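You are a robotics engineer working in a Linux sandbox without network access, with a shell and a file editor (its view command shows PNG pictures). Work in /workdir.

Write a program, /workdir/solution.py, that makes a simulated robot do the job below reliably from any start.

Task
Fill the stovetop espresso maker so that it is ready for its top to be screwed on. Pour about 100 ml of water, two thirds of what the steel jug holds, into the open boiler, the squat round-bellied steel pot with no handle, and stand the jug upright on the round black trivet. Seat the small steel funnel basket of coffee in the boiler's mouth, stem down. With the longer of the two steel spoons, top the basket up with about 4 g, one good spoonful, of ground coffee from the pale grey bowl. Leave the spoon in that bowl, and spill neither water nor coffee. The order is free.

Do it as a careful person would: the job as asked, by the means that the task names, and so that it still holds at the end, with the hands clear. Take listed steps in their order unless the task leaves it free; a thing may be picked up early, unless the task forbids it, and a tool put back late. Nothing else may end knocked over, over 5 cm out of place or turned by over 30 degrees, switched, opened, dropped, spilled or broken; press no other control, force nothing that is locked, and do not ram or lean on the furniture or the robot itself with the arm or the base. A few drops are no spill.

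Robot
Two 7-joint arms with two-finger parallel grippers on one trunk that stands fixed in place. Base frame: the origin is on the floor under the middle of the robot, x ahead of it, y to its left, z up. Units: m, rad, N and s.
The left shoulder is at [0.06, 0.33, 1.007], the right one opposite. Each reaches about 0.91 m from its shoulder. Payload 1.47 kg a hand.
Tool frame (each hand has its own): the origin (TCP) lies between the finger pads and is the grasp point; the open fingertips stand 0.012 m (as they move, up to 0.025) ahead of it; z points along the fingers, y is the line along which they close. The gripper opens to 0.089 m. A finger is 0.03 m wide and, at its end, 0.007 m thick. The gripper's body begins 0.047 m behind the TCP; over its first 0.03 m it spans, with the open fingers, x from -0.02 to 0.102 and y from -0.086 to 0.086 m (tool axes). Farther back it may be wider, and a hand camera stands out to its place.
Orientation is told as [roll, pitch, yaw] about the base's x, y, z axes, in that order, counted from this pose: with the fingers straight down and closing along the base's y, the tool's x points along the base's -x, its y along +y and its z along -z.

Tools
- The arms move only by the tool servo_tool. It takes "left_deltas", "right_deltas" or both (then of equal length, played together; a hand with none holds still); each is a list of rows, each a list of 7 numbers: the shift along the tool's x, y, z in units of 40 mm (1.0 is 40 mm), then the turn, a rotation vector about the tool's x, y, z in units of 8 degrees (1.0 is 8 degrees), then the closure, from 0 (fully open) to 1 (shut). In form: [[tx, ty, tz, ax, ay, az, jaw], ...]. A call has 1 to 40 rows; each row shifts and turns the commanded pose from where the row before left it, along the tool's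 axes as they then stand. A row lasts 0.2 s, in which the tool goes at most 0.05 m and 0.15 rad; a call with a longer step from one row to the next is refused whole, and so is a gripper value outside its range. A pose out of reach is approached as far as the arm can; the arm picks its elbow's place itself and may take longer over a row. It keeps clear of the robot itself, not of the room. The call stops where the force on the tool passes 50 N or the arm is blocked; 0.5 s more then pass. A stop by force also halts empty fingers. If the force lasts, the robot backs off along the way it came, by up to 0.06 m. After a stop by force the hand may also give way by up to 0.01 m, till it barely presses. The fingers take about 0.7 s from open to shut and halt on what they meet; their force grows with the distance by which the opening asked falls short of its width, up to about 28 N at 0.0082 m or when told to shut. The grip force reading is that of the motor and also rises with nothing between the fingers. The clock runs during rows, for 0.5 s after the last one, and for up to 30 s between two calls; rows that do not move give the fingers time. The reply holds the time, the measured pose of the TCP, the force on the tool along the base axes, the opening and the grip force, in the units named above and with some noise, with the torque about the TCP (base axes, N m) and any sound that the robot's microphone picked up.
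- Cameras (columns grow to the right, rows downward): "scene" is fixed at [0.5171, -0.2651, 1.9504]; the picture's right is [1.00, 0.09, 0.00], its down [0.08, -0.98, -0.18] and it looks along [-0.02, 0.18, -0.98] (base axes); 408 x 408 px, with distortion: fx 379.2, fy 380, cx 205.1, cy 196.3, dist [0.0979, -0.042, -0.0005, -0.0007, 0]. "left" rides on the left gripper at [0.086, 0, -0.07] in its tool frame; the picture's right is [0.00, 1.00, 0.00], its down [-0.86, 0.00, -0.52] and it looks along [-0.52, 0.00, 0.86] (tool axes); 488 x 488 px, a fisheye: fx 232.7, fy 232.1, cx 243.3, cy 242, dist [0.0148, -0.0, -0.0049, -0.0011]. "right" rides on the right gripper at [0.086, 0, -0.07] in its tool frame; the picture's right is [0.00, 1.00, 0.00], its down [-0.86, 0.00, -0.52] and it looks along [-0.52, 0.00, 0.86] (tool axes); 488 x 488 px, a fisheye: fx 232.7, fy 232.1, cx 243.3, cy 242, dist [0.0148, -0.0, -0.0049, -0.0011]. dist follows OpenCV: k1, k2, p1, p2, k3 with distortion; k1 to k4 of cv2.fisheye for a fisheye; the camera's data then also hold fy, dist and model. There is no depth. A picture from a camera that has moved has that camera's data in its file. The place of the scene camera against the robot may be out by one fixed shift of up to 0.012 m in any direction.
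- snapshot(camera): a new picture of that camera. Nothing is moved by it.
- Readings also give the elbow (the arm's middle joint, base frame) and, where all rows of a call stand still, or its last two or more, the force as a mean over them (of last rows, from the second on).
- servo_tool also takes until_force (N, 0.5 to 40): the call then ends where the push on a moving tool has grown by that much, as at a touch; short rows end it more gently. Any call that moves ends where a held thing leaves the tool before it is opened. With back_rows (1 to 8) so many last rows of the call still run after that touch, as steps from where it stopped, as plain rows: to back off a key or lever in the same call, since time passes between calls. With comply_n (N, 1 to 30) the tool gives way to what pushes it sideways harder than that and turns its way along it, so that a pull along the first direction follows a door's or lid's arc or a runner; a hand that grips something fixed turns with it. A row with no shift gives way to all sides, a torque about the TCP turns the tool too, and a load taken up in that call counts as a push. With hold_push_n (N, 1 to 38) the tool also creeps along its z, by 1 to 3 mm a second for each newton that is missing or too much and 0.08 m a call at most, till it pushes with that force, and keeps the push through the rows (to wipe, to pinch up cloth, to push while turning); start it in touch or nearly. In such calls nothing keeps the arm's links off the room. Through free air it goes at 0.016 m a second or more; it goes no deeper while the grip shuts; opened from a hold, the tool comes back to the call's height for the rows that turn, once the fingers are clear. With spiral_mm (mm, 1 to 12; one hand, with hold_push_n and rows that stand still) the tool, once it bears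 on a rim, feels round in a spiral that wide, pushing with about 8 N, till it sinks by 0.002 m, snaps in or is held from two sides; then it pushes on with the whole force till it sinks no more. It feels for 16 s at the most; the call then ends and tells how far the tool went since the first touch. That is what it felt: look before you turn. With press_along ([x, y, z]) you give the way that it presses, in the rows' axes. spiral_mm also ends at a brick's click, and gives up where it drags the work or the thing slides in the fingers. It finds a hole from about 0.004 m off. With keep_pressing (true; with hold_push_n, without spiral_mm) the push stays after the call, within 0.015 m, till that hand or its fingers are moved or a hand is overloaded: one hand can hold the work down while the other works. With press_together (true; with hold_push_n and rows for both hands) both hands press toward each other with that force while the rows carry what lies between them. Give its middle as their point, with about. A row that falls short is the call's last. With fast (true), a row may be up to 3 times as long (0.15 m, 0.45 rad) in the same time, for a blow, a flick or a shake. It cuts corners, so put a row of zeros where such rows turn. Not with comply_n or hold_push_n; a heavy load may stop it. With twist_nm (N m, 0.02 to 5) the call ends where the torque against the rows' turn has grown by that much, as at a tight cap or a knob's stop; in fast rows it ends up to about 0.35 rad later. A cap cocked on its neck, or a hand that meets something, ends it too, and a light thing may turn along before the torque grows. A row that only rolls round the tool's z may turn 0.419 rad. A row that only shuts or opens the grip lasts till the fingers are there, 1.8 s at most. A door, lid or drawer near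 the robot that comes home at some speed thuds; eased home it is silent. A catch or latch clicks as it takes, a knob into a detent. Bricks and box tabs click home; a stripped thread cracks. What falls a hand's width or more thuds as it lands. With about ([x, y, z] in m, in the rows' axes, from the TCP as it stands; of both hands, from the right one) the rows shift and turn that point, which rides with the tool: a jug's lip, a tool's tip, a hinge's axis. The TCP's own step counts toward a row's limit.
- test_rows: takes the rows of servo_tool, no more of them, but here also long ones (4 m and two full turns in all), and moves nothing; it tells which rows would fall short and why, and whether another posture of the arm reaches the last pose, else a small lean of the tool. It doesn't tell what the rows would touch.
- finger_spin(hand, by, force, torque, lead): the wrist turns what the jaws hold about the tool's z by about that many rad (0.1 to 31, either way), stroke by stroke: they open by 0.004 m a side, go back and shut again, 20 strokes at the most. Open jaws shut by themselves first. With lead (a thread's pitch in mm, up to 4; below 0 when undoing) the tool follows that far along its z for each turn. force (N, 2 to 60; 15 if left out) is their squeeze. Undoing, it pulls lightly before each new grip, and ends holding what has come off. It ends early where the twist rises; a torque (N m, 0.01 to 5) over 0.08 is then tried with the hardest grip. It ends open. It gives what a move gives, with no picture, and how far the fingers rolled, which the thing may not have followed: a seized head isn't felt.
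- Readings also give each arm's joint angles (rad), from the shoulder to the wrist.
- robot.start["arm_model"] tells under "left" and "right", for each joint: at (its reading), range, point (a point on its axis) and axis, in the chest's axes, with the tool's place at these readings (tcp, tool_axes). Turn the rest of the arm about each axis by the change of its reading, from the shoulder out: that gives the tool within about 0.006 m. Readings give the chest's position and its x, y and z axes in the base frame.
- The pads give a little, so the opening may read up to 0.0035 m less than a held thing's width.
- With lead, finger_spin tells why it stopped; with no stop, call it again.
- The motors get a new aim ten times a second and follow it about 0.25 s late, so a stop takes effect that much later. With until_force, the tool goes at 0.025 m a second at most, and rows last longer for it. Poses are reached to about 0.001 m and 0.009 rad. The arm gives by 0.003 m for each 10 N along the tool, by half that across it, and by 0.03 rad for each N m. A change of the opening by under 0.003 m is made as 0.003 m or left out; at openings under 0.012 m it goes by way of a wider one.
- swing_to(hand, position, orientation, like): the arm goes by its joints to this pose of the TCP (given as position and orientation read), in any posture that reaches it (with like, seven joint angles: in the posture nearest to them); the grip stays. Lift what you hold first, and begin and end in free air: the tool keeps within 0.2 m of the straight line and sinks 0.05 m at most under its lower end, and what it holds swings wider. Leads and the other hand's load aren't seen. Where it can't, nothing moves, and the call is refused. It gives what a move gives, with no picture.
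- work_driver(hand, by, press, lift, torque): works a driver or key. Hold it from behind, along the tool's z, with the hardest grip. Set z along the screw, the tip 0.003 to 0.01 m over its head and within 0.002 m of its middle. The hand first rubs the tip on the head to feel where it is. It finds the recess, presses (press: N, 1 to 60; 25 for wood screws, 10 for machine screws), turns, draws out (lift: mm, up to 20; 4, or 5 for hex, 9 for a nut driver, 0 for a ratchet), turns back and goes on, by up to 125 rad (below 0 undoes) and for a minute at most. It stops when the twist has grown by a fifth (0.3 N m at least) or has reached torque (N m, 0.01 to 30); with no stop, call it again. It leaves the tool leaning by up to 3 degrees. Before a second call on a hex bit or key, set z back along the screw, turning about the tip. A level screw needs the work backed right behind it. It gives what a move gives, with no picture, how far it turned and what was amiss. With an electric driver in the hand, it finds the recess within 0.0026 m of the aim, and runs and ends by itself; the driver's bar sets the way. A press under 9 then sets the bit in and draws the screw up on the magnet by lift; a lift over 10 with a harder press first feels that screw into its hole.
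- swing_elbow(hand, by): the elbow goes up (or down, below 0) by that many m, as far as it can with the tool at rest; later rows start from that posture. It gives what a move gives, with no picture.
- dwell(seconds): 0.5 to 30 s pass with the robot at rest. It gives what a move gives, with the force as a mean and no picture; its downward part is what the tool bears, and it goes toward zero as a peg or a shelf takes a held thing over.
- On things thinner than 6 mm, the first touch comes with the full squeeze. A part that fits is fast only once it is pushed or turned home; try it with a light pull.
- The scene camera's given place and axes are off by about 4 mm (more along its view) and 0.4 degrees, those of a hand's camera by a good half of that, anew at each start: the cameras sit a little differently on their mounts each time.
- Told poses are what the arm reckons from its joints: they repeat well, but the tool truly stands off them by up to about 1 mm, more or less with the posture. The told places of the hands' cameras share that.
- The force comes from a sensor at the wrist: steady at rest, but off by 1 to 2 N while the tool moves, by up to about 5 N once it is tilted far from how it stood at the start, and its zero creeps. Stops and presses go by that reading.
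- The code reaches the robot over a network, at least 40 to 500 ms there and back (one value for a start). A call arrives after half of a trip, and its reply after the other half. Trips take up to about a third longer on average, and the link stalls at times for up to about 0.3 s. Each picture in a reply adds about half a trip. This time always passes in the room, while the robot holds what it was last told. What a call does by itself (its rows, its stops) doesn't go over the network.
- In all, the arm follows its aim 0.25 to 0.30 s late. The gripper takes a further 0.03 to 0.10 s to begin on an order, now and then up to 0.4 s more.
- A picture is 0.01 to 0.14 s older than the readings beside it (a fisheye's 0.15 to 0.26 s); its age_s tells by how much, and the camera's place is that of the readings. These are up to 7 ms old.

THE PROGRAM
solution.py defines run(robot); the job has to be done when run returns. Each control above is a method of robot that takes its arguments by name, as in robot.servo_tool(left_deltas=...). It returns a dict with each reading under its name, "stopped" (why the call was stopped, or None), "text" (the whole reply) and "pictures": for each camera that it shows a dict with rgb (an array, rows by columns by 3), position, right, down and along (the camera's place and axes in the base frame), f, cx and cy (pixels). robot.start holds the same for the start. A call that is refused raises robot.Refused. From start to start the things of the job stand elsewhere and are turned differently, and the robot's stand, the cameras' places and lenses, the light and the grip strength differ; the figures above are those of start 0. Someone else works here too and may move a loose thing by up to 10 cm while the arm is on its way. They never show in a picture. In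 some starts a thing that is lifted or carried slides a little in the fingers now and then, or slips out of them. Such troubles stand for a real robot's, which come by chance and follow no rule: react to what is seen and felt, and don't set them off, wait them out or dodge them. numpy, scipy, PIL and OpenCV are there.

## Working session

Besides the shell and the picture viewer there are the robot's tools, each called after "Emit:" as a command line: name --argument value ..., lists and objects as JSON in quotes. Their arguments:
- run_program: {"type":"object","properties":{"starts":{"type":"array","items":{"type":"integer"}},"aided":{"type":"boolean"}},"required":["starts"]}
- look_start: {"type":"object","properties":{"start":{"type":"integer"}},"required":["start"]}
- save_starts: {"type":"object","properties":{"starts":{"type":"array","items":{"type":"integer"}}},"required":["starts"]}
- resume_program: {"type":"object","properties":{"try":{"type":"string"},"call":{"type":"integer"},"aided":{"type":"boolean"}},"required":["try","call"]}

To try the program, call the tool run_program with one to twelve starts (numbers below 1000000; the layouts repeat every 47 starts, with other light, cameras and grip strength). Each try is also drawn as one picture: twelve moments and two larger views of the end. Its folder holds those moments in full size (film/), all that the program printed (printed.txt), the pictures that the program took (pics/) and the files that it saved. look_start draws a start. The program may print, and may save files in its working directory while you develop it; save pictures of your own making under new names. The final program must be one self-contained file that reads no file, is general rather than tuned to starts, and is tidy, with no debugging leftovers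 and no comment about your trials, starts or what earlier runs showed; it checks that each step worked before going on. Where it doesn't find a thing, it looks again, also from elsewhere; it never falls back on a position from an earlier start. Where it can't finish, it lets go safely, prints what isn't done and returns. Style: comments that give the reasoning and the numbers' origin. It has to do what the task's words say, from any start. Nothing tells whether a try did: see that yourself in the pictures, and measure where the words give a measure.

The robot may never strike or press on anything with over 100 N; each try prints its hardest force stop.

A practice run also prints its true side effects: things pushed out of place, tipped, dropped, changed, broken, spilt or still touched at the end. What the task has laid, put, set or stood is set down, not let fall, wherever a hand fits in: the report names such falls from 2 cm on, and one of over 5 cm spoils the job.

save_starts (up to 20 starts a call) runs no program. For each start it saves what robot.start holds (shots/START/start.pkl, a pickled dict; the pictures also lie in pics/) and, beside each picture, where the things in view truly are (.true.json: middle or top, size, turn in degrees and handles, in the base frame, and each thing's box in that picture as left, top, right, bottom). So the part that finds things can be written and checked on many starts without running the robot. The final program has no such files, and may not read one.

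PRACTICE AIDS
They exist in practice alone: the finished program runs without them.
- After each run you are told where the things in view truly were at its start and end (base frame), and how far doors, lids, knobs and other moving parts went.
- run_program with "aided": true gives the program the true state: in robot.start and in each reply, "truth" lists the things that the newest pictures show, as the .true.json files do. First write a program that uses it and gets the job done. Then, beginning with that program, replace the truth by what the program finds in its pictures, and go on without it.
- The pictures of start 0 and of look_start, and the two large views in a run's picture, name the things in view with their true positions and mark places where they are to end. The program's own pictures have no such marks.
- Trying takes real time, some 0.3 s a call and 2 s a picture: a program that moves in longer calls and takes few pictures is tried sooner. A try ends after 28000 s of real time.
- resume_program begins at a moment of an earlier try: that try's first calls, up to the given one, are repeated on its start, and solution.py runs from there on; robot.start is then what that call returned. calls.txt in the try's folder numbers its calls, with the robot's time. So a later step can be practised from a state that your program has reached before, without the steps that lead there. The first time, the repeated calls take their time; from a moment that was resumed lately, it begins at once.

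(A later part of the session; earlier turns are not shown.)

```bash
cd /workdir; cat src/c_arm.py
```

```text
# ---------------------------------------------------------------- the arms

class Arm:
    """One arm: its newest readings, a model of its joints, and smooth moves."""

    def __init__(self, robot, side):
        self.robot, self.side, self.reply = robot, side, robot.start
        self.outward = 1 if side == 'left' else -1
        self.jaw = 0.0
        self.mount = None   # how its camera is off, once measured
        model = robot.start['arm_model'][side]
        chest, axes = np.array(robot.start['chest position']), np.array(robot.start['chest axes'])
        self.rest = np.array(model['at'])
        self.low, self.high = np.array(model['range']).T
        self.points = chest + np.array(model['point']) @ axes
        self.axes = np.array(model['axis']) @ axes
        self.axes /= np.linalg.norm(self.axes, axis=1, keepdims=True)
        self.crosses = [np.cross(np.eye(3), axis) for axis in self.axes]
        self.tool = pose(chest + np.array(model['tcp']) @ axes,
                         Rotation.from_matrix((np.array(model['tool_axes']) @ axes).T).as_matrix())
        self.shoulder = self.points[0]

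    def read(self, name):
        return np.array(self.reply[f'{self.side}_{name}'], float)

    @property
    def now(self):
        axes = Rotation.from_euler('xyz', self.read('orientation')).as_matrix() @ hand(np.pi)
        return pose(self.read('position'), axes)

    @property
    def gap(self):
        return float(self.read('finger_gap'))

    def away(self, point):
        """The bearing from the shoulder to a point."""
        return bearing_of(point[:2] - self.shoulder[:2])

    # ---- the model; all of it takes stacks of joint angles

    def chain(self, angles):
        """The tool's pose, and each joint's place and axis."""
        count = len(angles)
        spin, shift = np.tile(np.eye(3), (count, 1, 1)), np.zeros((count, 3))
        points, axes = np.empty((2, count, 7, 3))
        for i, cross in enumerate(self.crosses):
            change = (angles[:, i] - self.rest[i])[:, None, None]
            points[:, i], axes[:, i] = spin @ self.points[i] + shift, spin @ self.axes[i]
            spin = spin @ (np.eye(3) + np.sin(change) * cross + (1 - np.cos(change)) * (cross @ cross))
            shift = points[:, i] - spin @ self.points[i]
        moved = np.tile(np.eye(4), (count, 1, 1))
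        moved[:, :3, :3], moved[:, :3, 3] = spin, shift
        return moved @ self.tool, points, axes

    def follow(self, angles, goals, rounds):
        """Go to the goals with the least motion of the joints, as the robot's servo does."""
        for _ in range(rounds):
            tools, points, axes = self.chain(angles)
            twist = Rotation.from_matrix(goals[:, :3, :3] @ tools[:, :3, :3].swapaxes(1, 2)).as_rotvec()
            error = np.hstack([goals[:, :3, 3] - tools[:, :3, 3], twist])
            rates = np.concatenate([np.cross(axes, tools[:, None, :3, 3] - points), axes], 2)
            step = (rates @ np.linalg.solve(rates.swapaxes(1, 2) @ rates + 1e-4 * np.eye(6), error[..., None]))[..., 0]
            angles = angles + step / np.maximum(1, np.abs(step).max(1, keepdims=True) / 0.5)
        return angles

    def postures(self, goals):
        """Five postures for each goal, with the elbow up and more or less to one side."""
        sense = np.sign(self.axes[0, 2])
        seeds = [[sense * self.away(goal[:3, 3]) - swivel, 0.4, swivel, 1.4, 0, 1.3,
                  -sense * wrap(bearing_of(goal[:3, 1]) + np.pi / 2 - self.away(goal[:3, 3]))]
                 for goal in goals for swivel in (0, -0.5, 0.5, -1.1, 1.1)]
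        return wrap(self.follow(np.array(seeds), np.repeat(goals, 5, 0), 14))

    def balls(self, angles, gap, load=()):
        """The hand, its load and the forearm as spheres (x, y, z, radius), fingertips first."""
        tools, points, _ = self.chain(angles)
        fingers = [(0, side * y, z, radius) for y, z, radius in (
            (gap / 2 + 0.004, 0.005, 0.016), (gap / 2 + 0.016, -0.025, 0.02),
            (gap / 4 + 0.043, -0.06, 0.021), (0.025, -0.068, 0.022)) for side in (1, -1)]
        body = [(0, 0, -0.112, 0.058), (0, 0, -0.19, 0.05), (0.086, 0, -0.082, 0.027)]
        held = np.array(fingers + body + list(load))
        links = [points[:, 3] + (points[:, 4] - points[:, 3]) * share for share in (0, 0.35, 0.7, 1)]
        centres = np.concatenate([held[:, :3] @ tools[:, :3, :3].swapaxes(1, 2) + tools[:, None, :3, 3],
                                  np.stack(links, 1)], 1)
        radii = np.tile(np.r_[held[:, 3], [0.07] * 4], (len(angles), 1))
        return np.concatenate([centres, radii[..., None]], 2)

    # ---- real moves

    def move(self, route, speed=0.2, spin=0.6, jaw=None, **stops):
        """Go through these poses, easing in and out. Tells whether the move was stopped."""
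        self.jaw = self.jaw if jaw is None else jaw
        route = np.array([self.now, *route])
        distance, angle = apart(route[:-1], route[1:])
        clock = np.r_[0, np.cumsum(np.maximum(distance / speed, angle / spin) + 1e-6)]
        # A row lasts 0.2 s; the first and last two are shorter steps.
        count = int(np.ceil(clock[-1] / 0.2)) + (2 if clock[-1] > 0.2 else 0)
        pace = np.minimum(np.minimum(np.arange(1, count + 1), np.arange(count, 0, -1)), 3)
        rows, before = [], route[0]
        for place in np.interp(np.cumsum(pace) / pace.sum() * clock[-1], clock, np.arange(len(route))):
            leg = min(int(place), len(route) - 2)
            after = blend(route[leg], route[leg + 1], place - leg)
            step = np.linalg.solve(before, after)
            rows.append([*step[:3, 3] / 0.04, *Rotation.from_matrix(step[:3, :3]).as_rotvec() / (8 * DEG), self.jaw])
            before = after
        for batch in np.array_split(np.array(rows), int(np.ceil(count / 40))):
            self.reply = self.robot.servo_tool(**{f'{self.side}_deltas': batch.tolist()}, **stops)
            if self.reply['stopped']:
                return True
        return False

    def go(self, route, **pace):
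        """A move through free air, which has to arrive."""
        if self.move(route, **pace):
            raise Setback(f'the {self.side} hand was stopped: {self.reply["stopped"]}')
        distance, angle = apart(self.now, route[-1])
        if distance > 0.008 or angle > 0.05:
            raise Setback(f'the {self.side} hand fell short')

    def feel(self, goal, force, speed=0.012):
        """Creep toward a goal till the push has grown by `force`. Tells whether it touched."""
        return self.move([goal], speed=speed, until_force=force)

    def grip(self, jaw):
        self.jaw = jaw
        self.reply = self.robot.servo_tool(**{f'{self.side}_deltas': [[0] * 6 + [jaw]]})

    def slide(self, goal):
        """Creep to a goal past things close by. Tells whether it got there; one stop may be a mere jolt."""
        for _ in range(2):
            if not self.feel(goal, 2.5, speed=0.025) or apart(self.now, goal)[0] < 0.004:
                return True
        return False

    def swing(self, plan):
        """Go by the joints to the start of a plan's route."""
        goal, angles = plan.route[0], plan.angles[0]
        orientation = Rotation.from_matrix(goal[:3, :3] @ hand(np.pi).T).as_euler('xyz')
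        try:
            self.reply = self.robot.swing_to(hand=self.side, position=goal[:3, 3].tolist(),
                                             orientation=orientation.tolist(), like=angles.tolist())
        except self.robot.Refused as refusal:
            raise Setback(f'the {self.side} arm would not swing: {refusal}')
        if self.reply['stopped']:
            raise Setback(f'the {self.side} arm was stopped: {self.reply["stopped"]}')

    def lift_force(self, seconds=0.5):
        """The upward force on the hand at rest."""
        self.reply = self.robot.dwell(seconds=seconds)
        return self.read('mean force')[2]
```

```bash
cd /workdir; sed -n 1,420p src/d_job.py
```

```text
# ---------------------------------------------------------------- the job

Option = namedtuple('Option', 'cost route note', defaults=[None])
Plan = namedtuple('Plan', 'cost route note angles')
# The way of a `point` of a held thing at a `target`. Each step tells how far that point is along a
# bearing from the target's middle and over its rim, and the degrees that the thing's x dips and rolls.
Path = namedtuple('Path', 'target point steps')
Step = namedtuple('Step', 'along up dip roll', defaults=[0])

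OPEN_GAP = 0.089
# The opening of the shut fingers when they hold each thing.
HELD_GAP = {'jug': (0.070, 0.087), 'basket': (0.058, 0.073), 'spoon': (0.0045, 0.018)}
# How far each thing is apt to slide along the tool's axes and to turn about them.
SLACK = {'jug': (0.012, 0.002, 0.006, 3 * DEG, 6 * DEG, 3 * DEG),
         'basket': (0.003, 0.001, 0.006, 2 * DEG, 3 * DEG, 0),
         'spoon': (0.004, 0.001, 0.004, 5 * DEG, 6 * DEG, 4 * DEG)}
# What is carried, as spheres (x, y, z, radius) in its own frame.
LOAD = {
    'jug': [(*(0.028 * heading(angle * DEG))[:2], -0.095, 0.016) for angle in range(0, 360, 60)]
    + [(0, 0, -0.03, 0.045), (0.06, 0, -0.045, 0.03)],
    'basket': [(0, 0, -0.005, 0.035), (0, 0, -0.048, 0.012)],
    'spoon': [(0.012, 0, 0.004, 0.018), (-0.012, 0, 0.004, 0.018), (-0.15, 0, -0.003, 0.012)],
}
# From this height up, a hand's joints may swing it about over everything on the counter.
SAFE_HEIGHT = 1.13

# Where the left hand looks over the counter from (x, y, z, bearing, lean); the right hand mirrors it.
# The views differ in place, bearing and lean, so that they also show how the camera sits.
SURVEY = [(0.42, 0.27, 1.16, -100, 10), (0.54, 0.14, 1.18, -15, 30), (0.37, 0.20, 1.13, 25, 10)]

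# The jug is held from the side with one finger through its handle, whose opening spans 0.945
# to 0.995. Should it slide, it hangs on that finger, 0.02 lower; so it is carried with the
# fingers level and its base 0.045 over the boiler. The finger under the spout needs 0.035 over
# the rim. The spout stays 0.01 short of the middle, as the water leaves it forward.
JUG_GRIP_HEIGHT = 0.969
POURING = Path('boiler', (-0.043, 0, 0), [(0.01, 0.155, 0), (0.01, 0.135, -25), (0.01, 0.11, -50),
                                          (0.01, 0.075, -50), (0.01, 0.035, -62), (0.01, 0.035, -86)])
STANDING = Path('trivet', (0, 0, -JUG_HEIGHT), [(0, 0.095, 0), (0, 0.04, 0), (0, 0, 0)])
WATER_ML = 100
JUG_ML = 150    # as 100 ml are two thirds of it
# Degrees of tilt, and the millilitres that stay in this jug at that tilt (measured).
TILTS, KEPT_ML = np.array([(62, 190), (66, 150), (70, 114), (74, 83), (78, 59), (81, 45), (83.5, 35), (86, 26)]).T
NEWTON_PER_ML = 0.00981

# The fingertips reach 0.021 below the basket's flange, so that it may slide in them and stay. They
# come to rest on the boiler's rim with the cup inside it. The first step leaves the rim in view.
BASKET_GRIP_DEPTH = 0.0015
SEATING = Path('boiler', (0, 0, 0), [(-0.045, 0.097, 0), (0, 0.097, 0), (0, 0.045, 0), (0, 0.02, 0)])

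# The spoon is pinched by its neck. There it arches highest over the hob and is nearly square;
# further back it is flat and rolls over between the pads.
SPOON_GRIP_BACK = 0.060
SPOON_JAW = 0.7
# The coffee lies 0.02 under the bowl's rim. The head goes in steeply, flattens as it goes on, and rises level.
SCOOPING = Path('bowl', (0, 0, 0), [(0, 0.048, 0), (-0.012, 0.018, 40), (-0.004, -0.016, 40), (0.011, -0.024, 28),
                                    (0.017, -0.014, 15), (0.016, 0.013, 0), (0.005, 0.038, 0)])
# Coffee starts to slide off the tip at about 30 degrees. The last of it needs 70, which a roll
# gives with far less reach than a steeper dip.
TIPPING = Path('boiler', (0.029, 0, 0), [(-0.04, 0.045, 0), (0.016, 0.035, 0), (0.016, 0.02, 0), (0.010, 0.008, 25),
                                         (0.006, 0.007, 45), (0.008, 0.009, 52, -30), (0.012, 0.011, 55, -75), (0.012, 0.022, 55, -75)])
# The head on the coffee and the handle on the rim, with most of the weight inside the bowl.
LEAVING = Path('bowl', (0, 0, 0), [(0.01, 0.048, 0), (0.018, 0.013, 20), (0.018, -0.013, 14)])


class Job:
    def __init__(self, robot):
        self.robot = robot
        self.left, self.right = Arm(robot, 'left'), Arm(robot, 'right')
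        self.things = {}            # name: frame, for what stands about
        self.holder = None          # the arm that holds something,
        self.held = None            # that thing's name,
        self.in_hand = None         # its frame in the tool's,
        self.origin = None          # and the frame in which it stood
        self.kept = JUG_ML          # millilitres left by the steepest tilt so far
        self.weighed = 0.0          # millilitres gone by weight
        self.seated = False         # the basket lies in the boiler
        self.tipped = False         # the spoon has been tipped over the basket

    def other(self, arm):
        return self.left if arm is self.right else self.right

    # ---- planning

    def distances(self, balls, touching):
        """From spheres (x, y, z, radius) to each standing thing that they may not touch."""
        found = []
        for name, thing in self.things.items():
            for offset, radius, top in BULK[name] if name not in touching else []:
                aside = np.linalg.norm(balls[..., :2] - thing[:2, 3] - offset * thing[:2, 0], axis=-1) - radius
                above = balls[..., 2] - thing[2, 3] - top
                found.append(np.hypot(aside.clip(0), above.clip(0)) + np.maximum(aside, above).clip(None, 0) - balls[..., 3])
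        return found

    def clearances(self, arm, balls, touching):
        """For an arm's stacks of spheres, the least distance to each obstacle."""
        centres, radii = balls[..., :3], balls[..., 3]
        # Jars and pans stand well behind the things of the job; none of them is higher than 1.15.
        back = max([0.7] + [thing[0, 3] + BULK[name][0][1] for name, thing in self.things.items()]) + 0.1
        gaps = self.distances(balls, touching) + [np.maximum(back - centres[..., 0], centres[..., 2] - 1.15) - radii]
        # The fingers may go down to the counter, the rest may not.
        gaps.append(centres[..., 4:, 2] - radii[..., 4:] - HOB)
        other = self.other(arm)
        load = self.load(self.held, self.in_hand) if other is self.holder else []
        gaps.append(np.min([np.linalg.norm(centres - ball[:3], axis=-1) - radii - ball[3] - 0.02
                            for ball in other.balls(other.read('joint angles')[None], other.gap, load)[0]], 0))
        return np.stack([gap.min(-1) for gap in gaps], -1)

    @staticmethod
    def load(name, in_hand):
        return [(*(in_hand @ (x, y, z, 1))[:3], radius) for x, y, z, radius in LOAD[name]]

    def plans(self, arm, options, swing=False, start=None, gap=OPEN_GAP, load=(), touching=()):
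        """The options that the arm can follow, best first.

        With `swing` the arm first goes by its joints to the start of a route, in a posture of
        its choice; else it sets out from where it is, or from the joint angles `start`.
        """
        if not options:
            return []
        routes = np.array([option.route for option in options])
        start = arm.read('joint angles') if start is None else start
        if swing:
            angles = arm.postures(routes[:, 0])
            routes = np.repeat(routes, len(angles) // len(options), 0)
            trail = [start + (angles - start) * share for share in (0.2, 0.4, 0.6, 0.8, 1)]
        else:
            angles = np.tile(start, (len(options), 1))
            routes = np.concatenate([arm.chain(angles)[0][:, None], routes], 1)
            trail = []
        first, miss = max(len(trail) - 1, 0), apart(arm.chain(angles)[0], routes[:, 0])[0]
        for leg in range(routes.shape[1] - 1):
            distance, angle = apart(routes[:, leg], routes[:, leg + 1])
            count = int(max(distance.max() / 0.05, angle.max() / 0.3)) + 1
            for step in range(count):
                goals = blend(routes[:, leg], routes[:, leg + 1], (step + 1) / count)
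                angles = arm.follow(angles, goals, 3)
                distance, angle = apart(arm.chain(angles)[0], goals)
                miss = np.maximum(miss, distance + 0.1 * angle)
                trail.append(angles)
        trail = np.stack(trail, 1)
        # Margins, as shares of a comfortable one. The elbow is straight at 0.4 rad, and the
        # arm gets in its own way with the elbow or the wrist folded beyond about 2.8 rad.
        low, high = arm.low + 0.05, arm.high - 0.05
        low[3], high[3], high[5] = 0.62, 2.75, 2.6
        joints = np.minimum(trail - low, high - trail).min(1) / 0.35
        able = np.flatnonzero((miss < 0.002) & (joints.min(1) > 0))
        if not len(able):
            return []
        balls = arm.balls(trail[able].reshape(-1, 7), gap, load)
        room = self.clearances(arm, balls, touching).reshape(len(able), trail.shape[1], -1).min(1) / 0.03
        margins = np.hstack([joints[able], room])
        travel = np.abs(np.diff(trail[able], axis=1, prepend=np.tile(start, (len(able), 1, 1)))).max(2).sum(1)
        # A swivelled shoulder brings the elbow down, so that counts against a route too.
        costs = ((1 - margins).clip(0) ** 2).sum(1) + 0.05 * travel + 0.1 * np.abs(trail[able, :, 2]).max(1)
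        found = []
        for index, cost, margin in zip(able, costs, margins.min(1)):
            option = options[index * len(options) // len(routes)]
            if margin > 0:
                found.append(Plan(option.cost + cost, option.route, option.note, trail[index, first:]))
        return sorted(found, key=lambda plan: plan.cost)

    @staticmethod
    def best(purpose, plans):
        if not plans:
            raise Setback(f'there is no way to {purpose}')
        return min(plans, key=lambda plan: plan.cost)

    @staticmethod
    def with_sequel(plans, sequels, count=8):
        """Of the best plans, those from whose end the work can go on, with the cost of that added."""
        return [plan._replace(cost=plan.cost + sequel.cost) for plan in plans[:count] for sequel in sequels(plan)[:1]]

    @staticmethod
    def overhead(arm, frame, height=SAFE_HEIGHT):
        """A pose raised to `height`, and drawn in as far as the arm needs to reach it."""
        raised = at_height(frame, max(height, frame[2, 3]))
        # The wrist lies 0.26 behind the TCP and easily gets 0.66 from the shoulder.
        wrist = raised[:3, 3] - 0.26 * raised[:3, 2] - arm.shoulder
        excess = np.hypot(*wrist[:2]) - np.sqrt(0.66 ** 2 - wrist[2] ** 2)
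        return shifted(raised, -max(excess, 0) * heading(bearing_of(wrist)))

    def poses(self, path, bearing, in_hand=None):
        """The hand's poses for a path."""
        in_hand = self.in_hand if in_hand is None else in_hand
        found = []
        for along, up, dip, roll in (Step(*step) for step in path.steps):
            axes = turn(Z, bearing) @ turn(Y, dip * DEG) @ turn(X, roll * DEG) @ in_hand[:3, :3].T
            if path.point == POURING.point or (path is STANDING and not found):
                axes = levelled(axes)
            place = self.things[path.target][:3, 3] + along * heading(bearing) + up * Z
            found.append(pose(place - axes @ (in_hand @ (*path.point, 1))[:3], axes))
        return found

    def deliveries(self, arm, name, in_hand, path, start=None):
        """Plans to lift a held thing, carry it to a path and go through that, from any bearing."""
        start = arm.read('joint angles') if start is None else start
        now = arm.chain(start[None])[0][0]
        facing = bearing_of((now @ in_hand)[:, 0])
        first = self.poses(path, facing, in_hand)[0]
        lifted = self.overhead(arm, pose(now[:3, 3], first[:3, :3]), first[2, 3])
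        options = []
        for bearing in np.arange(0, 360, 15) * DEG:
            poses = self.poses(path, bearing, in_hand)
            options += [Option(0, [lifted, *way, *poses[1:]], bearing) for way in ways(lifted, poses[0])]
        return self.plans(arm, options, start=start, gap=np.mean(HELD_GAP[name]), load=self.load(name, in_hand),
                          touching=[name, path.target])

    # ---- free hands

    def rise(self, arm):
        if arm.now[2, 3] < SAFE_HEIGHT - 0.01:
            arm.go([self.overhead(arm, arm.now, arm.now[2, 3] + 0.06), self.overhead(arm, arm.now)], speed=0.15)

    def park(self, arm):
        """Take an empty hand out to its side, clear of the counter and of the other arm's work."""
        spot = np.array([0.30, 0.48 * arm.outward, 1.22])
        if arm is not self.holder and np.linalg.norm(arm.now[:3, 3] - spot) > 0.02:
            self.rise(arm)
            options = [Option(0, [pose(spot, hand(bearing * DEG))]) for bearing in range(0, 360, 30)]
            arm.swing(self.best('park', self.plans(arm, options, swing=True)))

    # ---- looking

    def view(self, arm=None):
        """A new picture from a hand, or else from the scene camera."""
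        camera = arm.side if arm else 'scene'
        return View(self.robot.snapshot(camera=camera)['pictures'][camera], arm and arm.mount)

    def tour(self, arm, shift):
        """Views of the whole counter from an empty hand. The first tour also measures how its camera sits."""
        self.park(self.other(arm))
        self.rise(arm)
        pictures = []
        for x, y, z, bearing, lean in SURVEY:
            spot = pose((x + shift, (y - shift) * arm.outward, z), hand(bearing * DEG * arm.outward, lean * DEG))
            for plan in self.plans(arm, [Option(0, [spot])], swing=True)[:1]:
                arm.swing(plan)
                pictures.append(self.view(arm).picture)
        if arm.mount is None:
            arm.mount = mount_error([self.robot.start['pictures'][arm.side]] + pictures)
        return [View(picture, arm.mount) for picture in pictures]

    def find(self, name, views, guess, reach):
        def free(place):
            near = [other for other, thing in self.things.items() if np.linalg.norm(thing[:2, 3] - place[:2]) < 0.055]
            return 0.2 < place[0] < 0.97 and set(near) <= {name, 'trivet'}

        return locate(views, 'basket' if name == 'boiler' and self.seated else name, guess, reach, free)

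    def survey(self):
        """Find all that is not in a hand, anywhere on the counter; what is missed is sought from other places."""
        guesses = {name: self.things.get(name, pose((0.6, 0, RIM[name]))) for name in RIM
                   if name != self.held and not (name == 'basket' and self.seated)}
        views = []
        for shift in (0, 0.08, -0.08):
            for arm in (self.left, self.right):
                views += [self.view(arm)] if arm is self.holder else self.tour(arm, shift)
            for name, guess in list(guesses.items()):
                frame = self.find(name, views, guess, 0.5)
                if frame is not None:
                    self.things[name] = frame
                    del guesses[name]
            if not guesses:
                return
        raise Setback(f'the {" and the ".join(guesses)} cannot be found')

    def stayed(self, name, view):
        """Find a thing again, which someone may have moved by 0.1. Tells whether it is still in its place."""
        old = self.things[name]
        new = self.find(name, [view], old, 0.13)
        if new is None:
            raise Setback(f'the {name} is not to be seen where it was')
        self.things[name] = new
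        distance, angle = apart(old, new)
        return distance < 0.012 and angle < 10 * DEG

    def approach(self, arm, name, choose, jaw=0.0):
        """Bring an empty hand close to a thing, and return the rest of its route, aimed by a last look.

        `choose` makes the plan: the pose to swing to, the pose close by, the grip.
        """
        self.park(self.other(arm))
        for _ in range(4):
            self.rise(arm)
            planned, plan = self.things[name], choose(self.things[name])
            arm.swing(plan)
            for step in (blend(plan.route[0], plan.route[1], 0.5), plan.route[1], None):
                if not self.stayed(name, self.view(arm)):
                    break
                if step is None:
                    return [self.things[name] @ np.linalg.solve(planned, step) for step in plan.route[1:]]
                arm.go([step], jaw=jaw)
        raise Setback(f'the {name} does not stay in its place')

    # ---- holding

    def take(self, arm, name):
        """Shut the fingers on a thing."""
        arm.grip(1.0)
        self.holder, self.held, self.origin = arm, name, self.things.pop(name)
        if name not in HEADED:
            self.origin = pose(self.origin[:3, 3], turn(Z, bearing_of(arm.now[:, 0])))
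        self.in_hand = np.linalg.solve(arm.now, self.origin)
        self.carry([])

    def holds(self):
        least, most = HELD_GAP[self.held]
        return least < self.holder.gap < most

    def carry(self, route, **pace):
        if route:
            self.holder.go(route, **pace)
        if not self.holds():
            raise Setback(f'the {self.held} is not in the fingers (opening {self.holder.gap:.3f})')

    def inspect(self):
        """See how the held thing lies in the fingers now. Returns the view."""
        arm, view = self.holder, self.view(self.holder)
        frame, score = fit([view], self.held, arm.now @ self.in_hand, SLACK[self.held], arm.now, count=800)
        self.score = score
        if score < SURE / 2:
            raise Setback(f'the {self.held} is not to be seen in the fingers')
        self.in_hand = np.linalg.solve(arm.now, frame)
        return view

    def deliver(self, purpose, path, step=0, sequel=None):
        """Carry what is held to a step of a path, and check the target from there. Returns the path's bearing."""
        arm, name = self.holder, self.held
        self.park(self.other(arm))
        for _ in range(3):
            self.inspect()
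            plans = self.deliveries(arm, name, self.in_hand, path)
            if sequel:
                plans = self.with_sequel(plans, lambda plan: self.deliveries(arm, name, self.in_hand, sequel, plan.angles[-1]))
            plan = self.best(purpose, plans)
            self.carry(plan.route[:1], speed=0.08, spin=0.3)
            self.carry(plan.route[1:5], speed=0.12, spin=0.45)
            self.carry(plan.route[5:5 + step], speed=0.08, spin=0.3)
            view = self.inspect()
            # The jug hides the trivet from the hand's camera; the scene camera is right above it.
            if self.stayed(path.target, self.view() if path is STANDING else view):
                return plan.note
        raise Setback(f'the {path.target} does not stay in its place')

    def set_down(self, down):
        """Lower what is held till it stands. A stop by force can be a mere jolt, so press once to be sure."""
        arm = self.holder
        for _ in range(4):
            if not arm.feel(shifted(down, -0.01 * Z), 3):
                break
            touching = arm.lift_force()
            arm.go([shifted(arm.now, -0.0015 * Z)])
            print('press', round(arm.lift_force() - touching, 2), round(arm.now[2, 3] - down[2, 3], 4))
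            if arm.lift_force() - touching > 1:
                return
        raise Setback(f'the {self.held} found nothing to stand on')

    def release(self, height, jaw=0.0):
        """Let go of a thing whose rim is then at `height`."""
        frame = self.holder.now @ self.in_hand
        self.holder.grip(jaw)
        self.things[self.held] = pose((*frame[:2, 3], height), turn(Z, bearing_of(frame[:, 0])))
        self.holder = self.held = None

    # ---- water

    def hook_plans(self, jugs):
        """Ways to take the jug from either side, for each of its frames, that lead on to the pour."""
        options = []
        for jug in jugs:
            for side in (1, -1):
                # Leaning further, the wrist would come too near the counter.
                axes = hand(bearing_of(jug[:, 0]) + side * np.pi / 2, 82 * DEG)
                # The spout makes the body reach further on its side.
                grip = pose(jug[:3, 3] - 0.003 * jug[:3, 0] + (JUG_GRIP_HEIGHT - RIM['jug']) * Z, axes)
                before = shifted(grip, -0.07 * axes[:, 2])
                options.append(Option(0, [at_height(before, SAFE_HEIGHT), before, grip], jug))
        return self.with_sequel(
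            self.plans(self.right, options, swing=True, touching=['jug']),
            lambda plan: self.deliveries(self.right, 'jug', np.linalg.solve(plan.route[-1], plan.note), POURING, plan.angles[-1]))

    def turn_jug(self):
        """Take the jug from above and turn it, just clear of the counter, so that its handle can be hooked."""
        arm, lift = self.right, 0.012 * Z

        def hooks(jug):
            return self.hook_plans([pose(jug[:3, 3], turn(Z, bearing * DEG)) for bearing in range(0, 360, 20)])

        def turns(angles, in_hand, goals):
            now = shifted(arm.chain(angles[None])[0][0], lift)
            options = [Option(goal.cost, [now, *way]) for goal in goals
                       for way in ways(now, shifted(goal.note @ np.linalg.inv(in_hand), lift))]
            return self.plans(arm, options, start=angles, load=self.load('jug', in_hand)[-2:], touching=['jug'])

        def choose(jug):
            # The rim stays 0.005 under the palm.
            grips = [pose(jug[:3, 3] - 0.042 * Z, hand(bearing_of(jug[:, 0]) + facing)) for facing in (0, np.pi)]
            options = [Option(0, [self.overhead(arm, grip), shifted(grip, 0.085 * Z), grip]) for grip in grips]
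            goals = hooks(jug)
            return self.best('turn the jug', self.with_sequel(
                self.plans(arm, options, swing=True, touching=['jug']),
                lambda plan: turns(plan.angles[-1], np.linalg.solve(plan.route[-1], jug), goals)))

        above, grip = self.approach(arm, 'jug', choose)
        arm.go([above], speed=0.05)
        if not arm.slide(grip):
            raise Setback('the fingers did not pass round the jug')
        jug = self.things['jug']
        plan = self.best('turn the jug', turns(arm.read('joint angles'), np.linalg.solve(arm.now, jug), hooks(jug)))
        self.take(arm, 'jug')
        try:
            self.carry([shifted(plan.route[0], 0.004 * Z)], speed=0.04)
            self.carry([shifted(step, 0.004 * Z) for step in plan.route[1:]], speed=0.06)
        finally:
            self.set_down(shifted(arm.now, -lift))
            self.release(jug[2, 3])
            arm.go([shifted(arm.now, 0.07 * Z)], speed=0.08)
```

```bash
cd /workdir; sed -n 421,900p src/d_job.py
```

```text
    def lift_jug(self):
        arm = self.right
        if self.held == 'jug':
            return
        self.park(self.left)
        self.rise(arm)
        # A cost of 2 means that two margins are used up.
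        if min([plan.cost for plan in self.hook_plans([self.things['jug']])], default=np.inf) > 2:
            self.turn_jug()
        before, grip = self.approach(arm, 'jug', lambda jug: self.best('hook the jug', self.hook_plans([jug])))
        arm.go([before], speed=0.05)
        if not arm.slide(grip):
            arm.slide(before)
            raise Setback('the fingers did not pass round the jug')
        self.take(arm, 'jug')
        self.carry([shifted(arm.now, 0.02 * Z)], speed=0.05)

    def weigh(self, frame):
        """The upward force at a pose. Each move leaves the sensor off by some 0.1 N, so take several."""
        forces = []
        for _ in range(6):
            self.carry([shifted(frame, 0.008 * Z), frame], speed=0.05)
            forces.append(self.holder.lift_force())
        return np.mean(forces)

    @property
    def poured(self):
        """Millilitres in the boiler. The tilt tells it if the jug was filled as stated; the weight
        tells it in any case, but only to some 10 ml. So both count alike."""
        return (JUG_ML - self.kept + self.weighed) / 2

    def tilt_jug(self, bearing, tilt):
        """Pour till the jug, as seen in the fingers, has stood at `tilt` degrees for long enough to run out."""
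        along, up, start = POURING.steps[-2]

        def steps(*tilts):
            return self.poses(POURING._replace(steps=[(along, up, -tilt) for tilt in tilts]), bearing)

        self.carry(steps(-start), speed=0.08, spin=0.2)
        reached = -start
        try:
            for goal in (tilt - 3, tilt):
                self.carry(steps(*np.linspace(reached, max(goal, reached), 3)[1:]), spin=0.07)
                self.holder.lift_force(1.5)
                self.inspect()
                reached = np.arccos((self.holder.now @ self.in_hand)[2, 2]) / DEG
                self.kept = min(self.kept, np.interp(reached, TILTS, KEPT_ML))
            self.holder.lift_force(1.5)
            print('tilt', round(tilt, 1), 'reached', round(reached, 1))
        finally:
            self.carry(steps(-start), spin=0.3)

    def pour(self):
        self.lift_jug()
        # Upright, the jug hides the boiler from the hand's camera.
        bearing = self.deliver('pour', POURING, step=2)
        ready = self.poses(POURING, bearing)[3]
        before, weighed = self.weigh(ready), self.weighed
        # Water cannot be taken back, so the first pour stops well short and is weighed.
        for wanted in (0.7 * WATER_ML, WATER_ML, WATER_ML, WATER_ML):
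            if self.poured > wanted - 10:
                continue
            if not self.stayed('boiler', self.inspect()):
                raise Setback('the boiler has been moved')
            self.tilt_jug(bearing, np.interp(wanted - self.poured - self.kept, -KEPT_ML, TILTS))
            back = self.poses(POURING, bearing)[3]
            self.weighed = weighed + (self.weigh(pose(back[:3, 3], ready[:3, :3])) - before) / NEWTON_PER_ML
            print('kept', round(self.kept), 'weighed', round(self.weighed), 'poured', round(self.poured))
        self.carry(self.poses(POURING, bearing)[2::-1], speed=0.08, spin=0.4)
        if self.poured < WATER_ML - 20:
            raise Setback(f'only {self.poured:.0f} ml are in the boiler')

    def unhook(self, height):
        """Let go of the standing jug and draw the finger out through the middle of its handle."""
        arm = self.holder
        self.release(height)
        level = at_height(arm.now, min(arm.now[2, 3], height + JUG_GRIP_HEIGHT - RIM['jug'] + 0.008))
        if not (arm.slide(level) and arm.slide(shifted(level, -0.07 * level[:3, 2]))):
            raise Setback('the finger is caught in the handle')

    def stand_jug(self):
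        arm = self.right
        self.lift_jug()
        bearing = self.deliver('stand the jug', STANDING)
        self.carry(self.poses(STANDING, bearing)[1:2], speed=0.08, spin=0.3)
        self.inspect()
        near, down = self.poses(STANDING, bearing)[1:]
        self.carry([blend(near, down, 0.3)], speed=0.05, spin=0.3)
        self.set_down(down)
        self.unhook(RIM['trivet'] + JUG_HEIGHT)
        self.rise(arm)
        self.stayed('jug', self.view(arm))
        if apart(self.things['jug'], at_height(self.things['trivet'], self.things['jug'][2, 3]))[0] > 0.04:
            raise Setback('the jug is not in the middle of the trivet')

    # ---- basket

    def basket_plans(self, arm, basket):
        """Ways to take the basket from above that lead on to the boiler."""
        grips = [pose(basket[:3, 3] - BASKET_GRIP_DEPTH * Z, hand(arm.away(basket[:3, 3]) + bearing * DEG))
                 for bearing in range(-90, 91, 30)]
        options = [Option(0, [self.overhead(arm, grip), shifted(grip, 0.045 * Z), grip], arm) for grip in grips]
        return self.with_sequel(self.plans(arm, options, swing=True, touching=['basket']),
                                lambda plan: self.deliveries(arm, 'basket', pose((0, 0, 0), hand(0)), SEATING, plan.angles[-1]), 3)

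    def lift_basket(self):
        if self.held == 'basket':
            return
        self.park(self.right)
        self.park(self.left)
        basket = self.things['basket']
        arm = self.best('take the basket', self.basket_plans(self.left, basket) or self.basket_plans(self.right, basket)).note
        above, grip = self.approach(arm, 'basket', lambda basket: self.best('take the basket', self.basket_plans(arm, basket)))
        arm.go([above, grip], speed=0.06)
        # It stands on its stem and tips easily, so the fingers close in small steps.
        for jaw in (0.16, 0.2, 0.24, 0.28):
            arm.grip(jaw)
        self.take(arm, 'basket')

    def seat_basket(self):
        self.lift_basket()
        arm = self.holder
        bearing = self.deliver('seat the basket', SEATING)
        self.carry(self.poses(SEATING, bearing)[1:3], speed=0.06)
        self.inspect()
        near, seat = self.poses(SEATING, bearing)[2:]
        self.carry([near], speed=0.04)
        # The fingertips are 0.0185 ahead of the TCP.
        resting = RIM['boiler'] + 0.0185
        touched = arm.feel(at_height(seat, resting - 0.004), 2)
        print('seat', touched, round(arm.now[2, 3] - resting, 4))
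        if not touched or arm.now[2, 3] > resting + 0.006:
            self.carry([at_height(arm.now, near[2, 3] + 0.05)], speed=0.06)
            raise Setback('the basket did not go into the boiler')
        self.release(SEATED_RIM, 0.15)
        self.things['boiler'], self.seated = pose(self.things.pop('basket')[:3, 3]), True
        arm.go([shifted(arm.now, 0.05 * Z)], speed=0.08)
        frame, score = fit([self.view(arm)], 'basket', self.things['boiler'], (0.003, 0.003, 0.004, 4 * DEG, 4 * DEG, 0))
        print('seated', round(score, 2), (frame[:3, 3] - self.things['boiler'][:3, 3]).round(4), round(np.arccos(frame[2, 2]) / DEG, 1))

    # ---- coffee

    @staticmethod
    def spoon_grip(facing, lean, side=0):
        """The hand's pose in the frame of a spoon that lies flat."""
        axes = hand(facing * DEG, lean * DEG, side * DEG)
        # The fingertips' lowest corner goes down to the hob beside the neck.
        corner = np.array([-0.015 * np.clip(lean / 15, -1, 1), 0, 0.025])
        back = SPOON_GRIP_BACK + 0.01 * (facing != 0 or lean < 20)
        return pose((-back, 0, HOB - RIM['spoon']) - axes @ corner, axes)

    def spoon_plans(self, arm, spoons, grips):
        """Ways down to the spoon, for each of its frames and each (cost, grip). Their notes number both."""
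        options = []
        for i, spoon in enumerate(spoons):
            for j, (cost, grip) in enumerate(grips):
                down = spoon @ grip
                options.append(Option(cost, [self.overhead(arm, down), self.overhead(arm, down, down[2, 3] + 0.04), down], (i, j)))
        return self.plans(arm, options, swing=True, gap=(1 - SPOON_JAW) * OPEN_GAP, touching=['spoon'])

    def lift_spoon(self, arm, grips):
        above, down = self.approach(
            arm, 'spoon', lambda spoon: self.best('take the spoon', self.spoon_plans(arm, [spoon], grips)), SPOON_JAW)
        arm.go([above, shifted(down, 0.018 * Z)], speed=0.08)
        arm.feel(shifted(down, -0.006 * Z), 3)
        arm.go([shifted(arm.now, 0.0007 * Z)])
        # A first pinch centres the spoon, which may roll as it is pushed; let go, it lies flat again.
        arm.grip(0.89)
        arm.grip(0.84)
        self.take(arm, 'spoon')
        self.carry([self.overhead(arm, arm.now, arm.now[2, 3] + 0.03)], speed=0.08)

    def scooping_grips(self):
        """The grips with which the left arm can scoop from the bowl and go on to the basket, each with its cost."""
        arm, grips = self.left, []
        for lean in (25, 35, 45, 55, 62):
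            grip = self.spoon_grip(0, lean)
            in_hand = np.linalg.inv(grip)
            strokes = [self.poses(SCOOPING, arm.away(self.things['bowl'][:3, 3]) + bearing * DEG, in_hand)
                       for bearing in range(-60, 61, 30)]
            options = [Option(abs(lean - 35) / 100, [self.overhead(arm, stroke[0]), *stroke]) for stroke in strokes]
            plans = self.with_sequel(self.plans(arm, options, swing=True, gap=0.007, touching=['bowl', 'spoon']),
                                     lambda plan: self.deliveries(arm, 'spoon', in_hand, TIPPING, plan.angles[-1]), 3)
            if plans:
                grips.append((min(plan.cost for plan in plans), grip))
        return grips

    def move_spoon(self, wanted):
        """Lay the spoon where one of the wanted grips can take it, or at least nearer to the left arm."""
        places = []
        for x in (0.52, 0.60, 0.68):
            for y in (-0.14, -0.04, 0.06, 0.2, 0.34):
                for bearing in self.left.away(np.array([x, y])) + np.array([-50, 0, 50, 115, 180, -115]) * DEG:
                    place = pose((x, y, RIM['spoon']) + SPOON_GRIP_BACK * heading(bearing), turn(Z, bearing))
                    if np.min(self.distances(np.array(self.load('spoon', place)), ['spoon'])) > 0.035:
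                        places.append(place)
        worth = [3 + 10 * np.linalg.norm(place[:2, 3] - self.left.shoulder[:2]) for place in places]
        for plan in self.spoon_plans(self.left, places, wanted):
            worth[plan.note[0]] = min(worth[plan.note[0]], plan.cost)
        # Tilted sideways the pads meet the neck askew, so that is the last resort.
        grips = [(abs(lean) / 100 + abs(side) / 12, self.spoon_grip(facing, lean, side))
                 for facing in (0, 180) for lean in (-20, 0, 20, 35, 50) for side in (0, -12, 12, -24, 24, -34, 34)]
        choices = []
        for arm in (self.left, self.right):
            picks = {}
            for pick in self.spoon_plans(arm, [self.things['spoon']], grips):
                picks.setdefault(pick.note[1], pick.cost)
            for index, cost in list(picks.items())[:3]:
                grip = (cost, grips[index][1])
                choices += [put._replace(cost=put.cost + worth[put.note[0]], note=(arm, places[put.note[0]], grip))
                            for put in self.spoon_plans(arm, places, [grip])]
        arm, place, grip = self.best('move the spoon', choices).note
        self.lift_spoon(arm, [grip])
        self.rise(arm)
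        plan = self.best('lay the spoon down', self.spoon_plans(arm, [place], [grip]))
        arm.swing(plan)
        self.carry(plan.route[1:2])
        self.carry([shifted(plan.route[2], 0.015 * Z)], speed=0.08)
        arm.feel(shifted(plan.route[2], -0.006 * Z), 2)
        self.release(RIM['spoon'], SPOON_JAW)
        arm.go(plan.route[1:2], speed=0.08)

    def take_spoon(self):
        if self.held == 'spoon':
            return
        for _ in range(4):
            self.park(self.right)
            self.rise(self.left)
            wanted = self.scooping_grips()
            if self.spoon_plans(self.left, [self.things['spoon']], wanted):
                self.lift_spoon(self.left, wanted)
                return
            self.park(self.left)
            self.move_spoon(wanted)
        raise Setback('the spoon cannot be brought within reach')

    def heap(self):
        """The share of the spoon's head that coffee covers."""
        view = self.inspect()
        head = self.holder.now @ self.in_hand
        points = sheet(head, 0.03, 0.001)
        local = (points - head[:3, 3]) @ head[:3, :3]
        share = is_coffee(view.sample(points).astype(float))[np.hypot(local[..., 0] / 0.027, local[..., 1] / 0.017) < 1].mean()
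        print('heap', round(share, 2))
        return share

    def scoop(self):
        stroke = self.poses(SCOOPING, self.deliver('scoop', SCOOPING, sequel=TIPPING))
        self.carry(stroke[1:2], speed=0.1)
        self.carry(stroke[2:], speed=0.03, spin=0.25)
        self.heap()

    def tip_in(self):
        path = self.poses(TIPPING, self.deliver('empty the spoon', TIPPING))
        self.heap()
        self.carry(path[1:3], speed=0.06)
        self.tipped = True
        self.carry(path[3:], speed=0.03, spin=0.2)
        self.carry([path[1], path[0]], speed=0.08)
        self.heap()

    def top_up(self):
        self.take_spoon()
        if not self.tipped:
            self.scoop()
        self.tip_in()

    def leave_spoon(self):
        arm = self.left
        self.take_spoon()
        self.carry(self.poses(LEAVING, self.deliver('leave the spoon', LEAVING))[1:], speed=0.04)
        laid = arm.now @ self.in_hand
        self.release(RIM['spoon'], 0.8)
        del self.things['spoon']
        arm.go([self.overhead(arm, arm.now, arm.now[2, 3] + 0.05)], speed=0.05)
        frame, score = fit([self.view(arm)], 'spoon', laid, (0.005, 0.005, 0.003, 8 * DEG, 4 * DEG, 5 * DEG))
        print('left', round(score, 2), (frame[:3, 3] - laid[:3, 3]).round(4))

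    # ---- setbacks

    def put_back(self):
        """Return what is held to where it stood."""
        arm, name = self.holder, self.held
        down, up = self.origin @ np.linalg.inv(self.in_hand), self.overhead(arm, arm.now)
        options = [Option(0, [up, *way, shifted(down, 0.025 * Z)]) for way in ways(up, self.overhead(arm, down))]
        plans = self.plans(arm, options, gap=arm.gap, load=self.load(name, self.in_hand), touching=[name])
        self.carry(self.best(f'put the {name} back', plans).route, speed=0.1, spin=0.4)
        self.set_down(down)
        self.release(self.origin[2, 3])
        self.withdraw(arm)

    def withdraw(self, arm):
        """Take an empty hand up. A finger that may be in the jug's handle is first drawn out along itself."""
        if 'jug' in self.things and apart(arm.now, shifted(self.things['jug'], -0.04 * Z))[0] < 0.05:
            arm.slide(shifted(arm.now, -0.07 * arm.now[:3, 2]))
        self.rise(arm)

    def recover(self, regrip):
        """Get back to a known state: empty hands open and up, and all things found anew."""
        if self.held and not self.holds():
            self.release(self.origin[2, 3])
        if self.held and regrip:
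            self.put_back()
        for arm in (self.left, self.right):
            if arm is not self.holder:
                self.withdraw(arm)
        self.survey()

    def attempt(self, step):
        """Do a step, with up to four more tries; the later ones with a new grip. Tells whether it worked."""
        for count in range(5):
            try:
                if count:
                    self.recover(regrip=count > 2)
                step()
                return True
            except (Setback, self.robot.Refused) as setback:
                print(f'Setback: {setback}.')
        return False

    def finish(self):
        """Leave both hands empty and clear."""
        if self.held and self.holds():
            self.put_back()
        elif self.held:
            self.release(self.origin[2, 3])
        for arm in (self.left, self.right):
            self.withdraw(arm)
            self.park(arm)


def run(robot):
    job = Job(robot)
    # The water has to go in before the basket, and a basket is best filled where it cannot tip.
    steps = [('find the things', job.survey), ('pour the water', job.pour), ('stand the jug on the trivet', job.stand_jug),
             ('seat the basket', job.seat_basket), ('top up the coffee', job.top_up), ('leave the spoon in the bowl', job.leave_spoon)]
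    while steps and job.attempt(steps[0][1]):
        del steps[0]
    job.attempt(job.finish)
    print('Not done: ' + '; '.join(task for task, _ in steps) + '.' if steps else 'The espresso maker is ready for its top.')
```

```bash
cd /workdir; cat dev/hook.py dev/build.sh dev/model.sh dev/pre.py dev/r10.py dev/sum.sh dev/lib.py; ls runs | tail -20; ls runs/042*; tail -12 runs/040_start0/calls.txt | cut -c1-200
```

```text
# ================= development hook (not part of the final program)
import pickle as _pk, time as _tm, traceback as _tb
np.set_printoptions(precision=4, suppress=True, linewidth=170)
_NAMES = {'jug': 'steel milk jug', 'boiler': 'moka pot', 'basket': 'coffee funnel basket', 'bowl': 'cereal bowl', 'trivet': 'trivet', 'spoon': 'spoon'}
_TRUTH, _LOG, _T, _OUT = {}, [], [0.0], []
_print = print
def _say(*a):
    _OUT.append(' '.join(str(x) for x in a))
    if globals().get('_LOUD'): _print(*a)
print = _say
def _true(name):
    t = _TRUTH.get(_NAMES[name])
    if t is None: return None
    c = np.array(t.get('top', t.get('centre')), float); yaw = t['yaw'] * DEG
    if name == 'jug': return pose((*(c - 0.0185 * heading(yaw))[:2], c[2] + 0.055), turn(Z, yaw))
    if name == 'spoon': return pose((*(c + 0.065 * heading(yaw))[:2], RIM[name]), turn(Z, yaw))
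    return pose((*c[:2], RIM[name]))
class _Spy:
    def __init__(s, robot):
        s.r = robot; s.start = robot.start; s.Refused = robot.Refused; s.last = robot.start; s.n = 0; s.note(robot.start)
        _LOG.append(dict(tag='start', start={k: v for k, v in robot.start.items()}))
    def note(s, r):
        for t in r.get('truth') or []: _TRUTH[t['name']] = t
    def __getattr__(s, name):
        def call(**kw):
            r = getattr(s.r, name)(**kw); s.note(r); s.n += 1
            if name == 'snapshot':
                st = [f.name for f in _tb.extract_stack() if f.name not in ('call', 'g', 'view', 'run', '<module>', '_run', '_run_code', '_run_module_code', '_look', '_inspect', 'attempt')][-3:]
                _LOG.append(dict(tag='/'.join(st), n=s.n, cam=kw['camera'], pic=r['pictures'][kw['camera']], truth=dict(_TRUTH), fresh=[t['name'] for t in r.get('truth') or []],
                                 reply={k: v for k, v in s.last.items() if k not in ('pictures', 'truth', 'text')}))
            else:
                s.last = r; _T[0] = r['time']
                if r['stopped'] and 'as much as was asked' not in r['stopped']: print(f'   [{s.n} t={r["time"]}] stopped:', r['stopped'][:110])
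            return r
        return call
def _trace(cls, names):
    for n in names:
        def wrapf(f, n=n):
            def g(self, *a, **k):
                t = _tm.time(); r = f(self, *a, **k)
                _say(f'[{getattr(self.robot, "n", 0)} t={_T[0]:.0f}] {n} ({_tm.time() - t:.0f}s real)'); return r
            return g
        if hasattr(cls, n): setattr(cls, n, wrapf(getattr(cls, n)))
if not globals().get("_QUIET"): _trace(Job, ['survey', 'turn_jug', 'move_spoon', 'lift_jug', 'pour', 'stand_jug', 'seat_basket', 'lift_spoon', 'scoop', 'tip_in', 'leave_spoon', 'recover'])
_find, _insp = Job.find, Job.inspect
def _tfind(self, name, views, guess, reach):
    F = _find(self, name, views, guess, reach); T = _true(name); s = ''
    if F is not None and T is not None:
        s = 'err %.1f,%.1f' % tuple((F - T)[:2, 3] * 1000) + (' %.1fd' % (wrap(bearing_of(F[:, 0]) - bearing_of(T[:, 0])) / DEG) if name in HEADED else '')
    if F is not None and reach < 0.2: s += ' moved %.1f' % (apart(F, guess)[0] * 1000)
    _LOG[-1].setdefault('found', {})[name] = (guess, F)
    _OUT.append(f'  find {self.robot.n} {_LOG[-1]["tag"]} {name} {"NONE" if F is None else s} {getattr(locate, "scores", [])[:3]}'); return F
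def _inspect(self):
    old = self.in_hand; _LOG[-1]['dummy'] = 0
    try: return _insp(self)
    finally:
        _LOG[-1]['in_hand'] = (self.held, old, self.in_hand); t = _TRUTH.get(_NAMES[self.held]); F = self.holder.now @ self.in_hand; s = ''
        if t and 'centre' in t:
            c = F @ {'jug': (0.0185, 0, -0.055, 1), 'basket': (0, 0, -0.031, 1), 'spoon': (-0.065, 0, -0.005, 1)}[self.held]
            s = f'err {((c[:3] - t["centre"]) @ self.holder.now[:3, :3] * 1000).round(1)} tilt {np.arccos(min(F[2, 2], 1)) / DEG:.1f}/{t["tilt"]}'
        d = apart(old, self.in_hand)
        _OUT.append(f'  inspect {self.robot.n} {_LOG[-1]["tag"]} {self.held} ({getattr(self, "score", 0):.2f}) change {d[0] * 1000:.1f}mm {d[1] / DEG:.1f}d gap {self.holder.gap} {s}')
Job.find, Job.inspect = _tfind, _inspect
_best = Job.best
def _tbest(purpose, plans):
    r = _best(purpose, plans)
    if purpose != 'park': _OUT.append(f'   plan {purpose}: cost {r.cost:.2f} ' + ('' if r.angles is None else f'q {r.angles[0].round(1)} -> {r.angles[-1].round(1)}'))
    return r
Job.best = staticmethod(_tbest)
_run = run
def run(robot):
    spy = _Spy(robot)
    try: _run(spy)
    except Exception: _OUT.append(_tb.format_exc()); _print(_tb.format_exc().strip().split('\n')[-1][:150])
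    finally:
        if getattr(robot, 'fake', False) is not True: _pk.dump(_LOG, open('log.pkl', 'wb')); open('out.txt', 'w').write('\n'.join(_OUT))
#!/bin/bash
# usage: build.sh [extra dev files...]   ("final" builds without the hook)
cd /workdir
if [ "$1" = final ]; then cat src/a_head.py src/b_see.py src/c_arm.py src/d_job.py > solution.py
else cat src/a_head.py src/b_see.py src/c_arm.py src/d_job.py dev/hook.py "$@" > solution.py; fi
python -m py_compile solution.py
#!/bin/bash
# writes dev/model.py with the arm model of a start (resumed runs may lack it)
python - "$1" <<'P'
import pickle,sys
s=pickle.load(open(f'/workdir/shots/{int(sys.argv[1])%47}/start.pkl','rb'))
open('/workdir/dev/model.py','w').write('\n_MODEL = '+repr(s['arm_model'])+'\n')
P

def _resumed(robot):
    robot.start.setdefault('arm_model', _MODEL)
    for c in ('scene', 'left', 'right'): robot.snapshot(camera=c)
    job = Job(robot)
    for n in BULK:
        if _true(n) is not None: job.things[n] = _true(n)
    return job
_LOUD=True
def _run(robot):
    job=_resumed(robot); arm=job.left; arm.jaw=1.0
    def rel(tag=''):
        robot.snapshot(camera='left'); t=_TRUTH[_NAMES['basket']]
        print(tag,_T[0], arm.now[:3,3].round(4), t['centre'],'tilt', t['tilt'], 'gap', arm.gap)
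        return np.array(t['centre'])
    arm.go([pose(arm.now[:3,3],levelled(arm.now[:3,:3]))],speed=0.05,spin=0.2); c=rel('level')
    arm.go([shifted(arm.now,np.array([0.5973,0.173,0.990])-c)],speed=0.05); c=rel('centred')
    print(arm.feel(shifted(arm.now,-0.03*Z),2)); rel('touch')
    arm.go([shifted(arm.now,0.001*Z)])
    for g in (0.063,0.0662,0.0694,0.074):
        arm.grip(1-g/0.0899); rel('open')
    arm.go([shifted(arm.now,0.02*Z-0.05*arm.now[:3,2])],speed=0.05); rel('end')
#!/bin/bash
# usage: sum.sh RUN [grep pattern]
for d in $(ls -d /workdir/runs/$1_* | sort -V); do echo "== $(basename $d)"; grep -E "${2:-.}" $d/out.txt | cut -c1-${3:-170}; done
import sys,pickle,glob,json,numpy as np,cv2
sys.path.insert(0,'/workdir/dev')
from mont import montage
import fake
G=fake.load(); globals().update({k:v for k,v in G.items() if not k.startswith('__') and k!='print'})
def log(run): return pickle.load(open((glob.glob(f'/workdir/runs/{run}/log.pkl') or glob.glob(f'/workdir/runs/{run}*/log.pkl'))[0],'rb'))
def true(e,name):
    G['_TRUTH'].clear(); G['_TRUTH'].update(e['truth']); return G['_true'](name)
def bgr(im): return np.ascontiguousarray(im[...,::-1])
035_start15
035_start17
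035_start3
035_start4
035_start49
035_start8
036_start0
036_start13
036_start18
036_start2
036_start21
036_start22
036_start29
036_start7
037_start0
038_start21
039_start0
040_start0
041_start0
042_start0
calls.txt
film
film.png
log.pkl
out.txt
pics
printed.txt
solution.py
166 254.4 s servo_tool
167 254.4 s snapshot
168 255.9 s servo_tool
169 256.0 s snapshot
170 258.5 s servo_tool
171 258.6 s snapshot
172 259.6 s servo_tool
173 259.7 s snapshot
174 260.8 s servo_tool
175 260.9 s snapshot
176 263.2 s servo_tool
177 263.2 s snapshot
```

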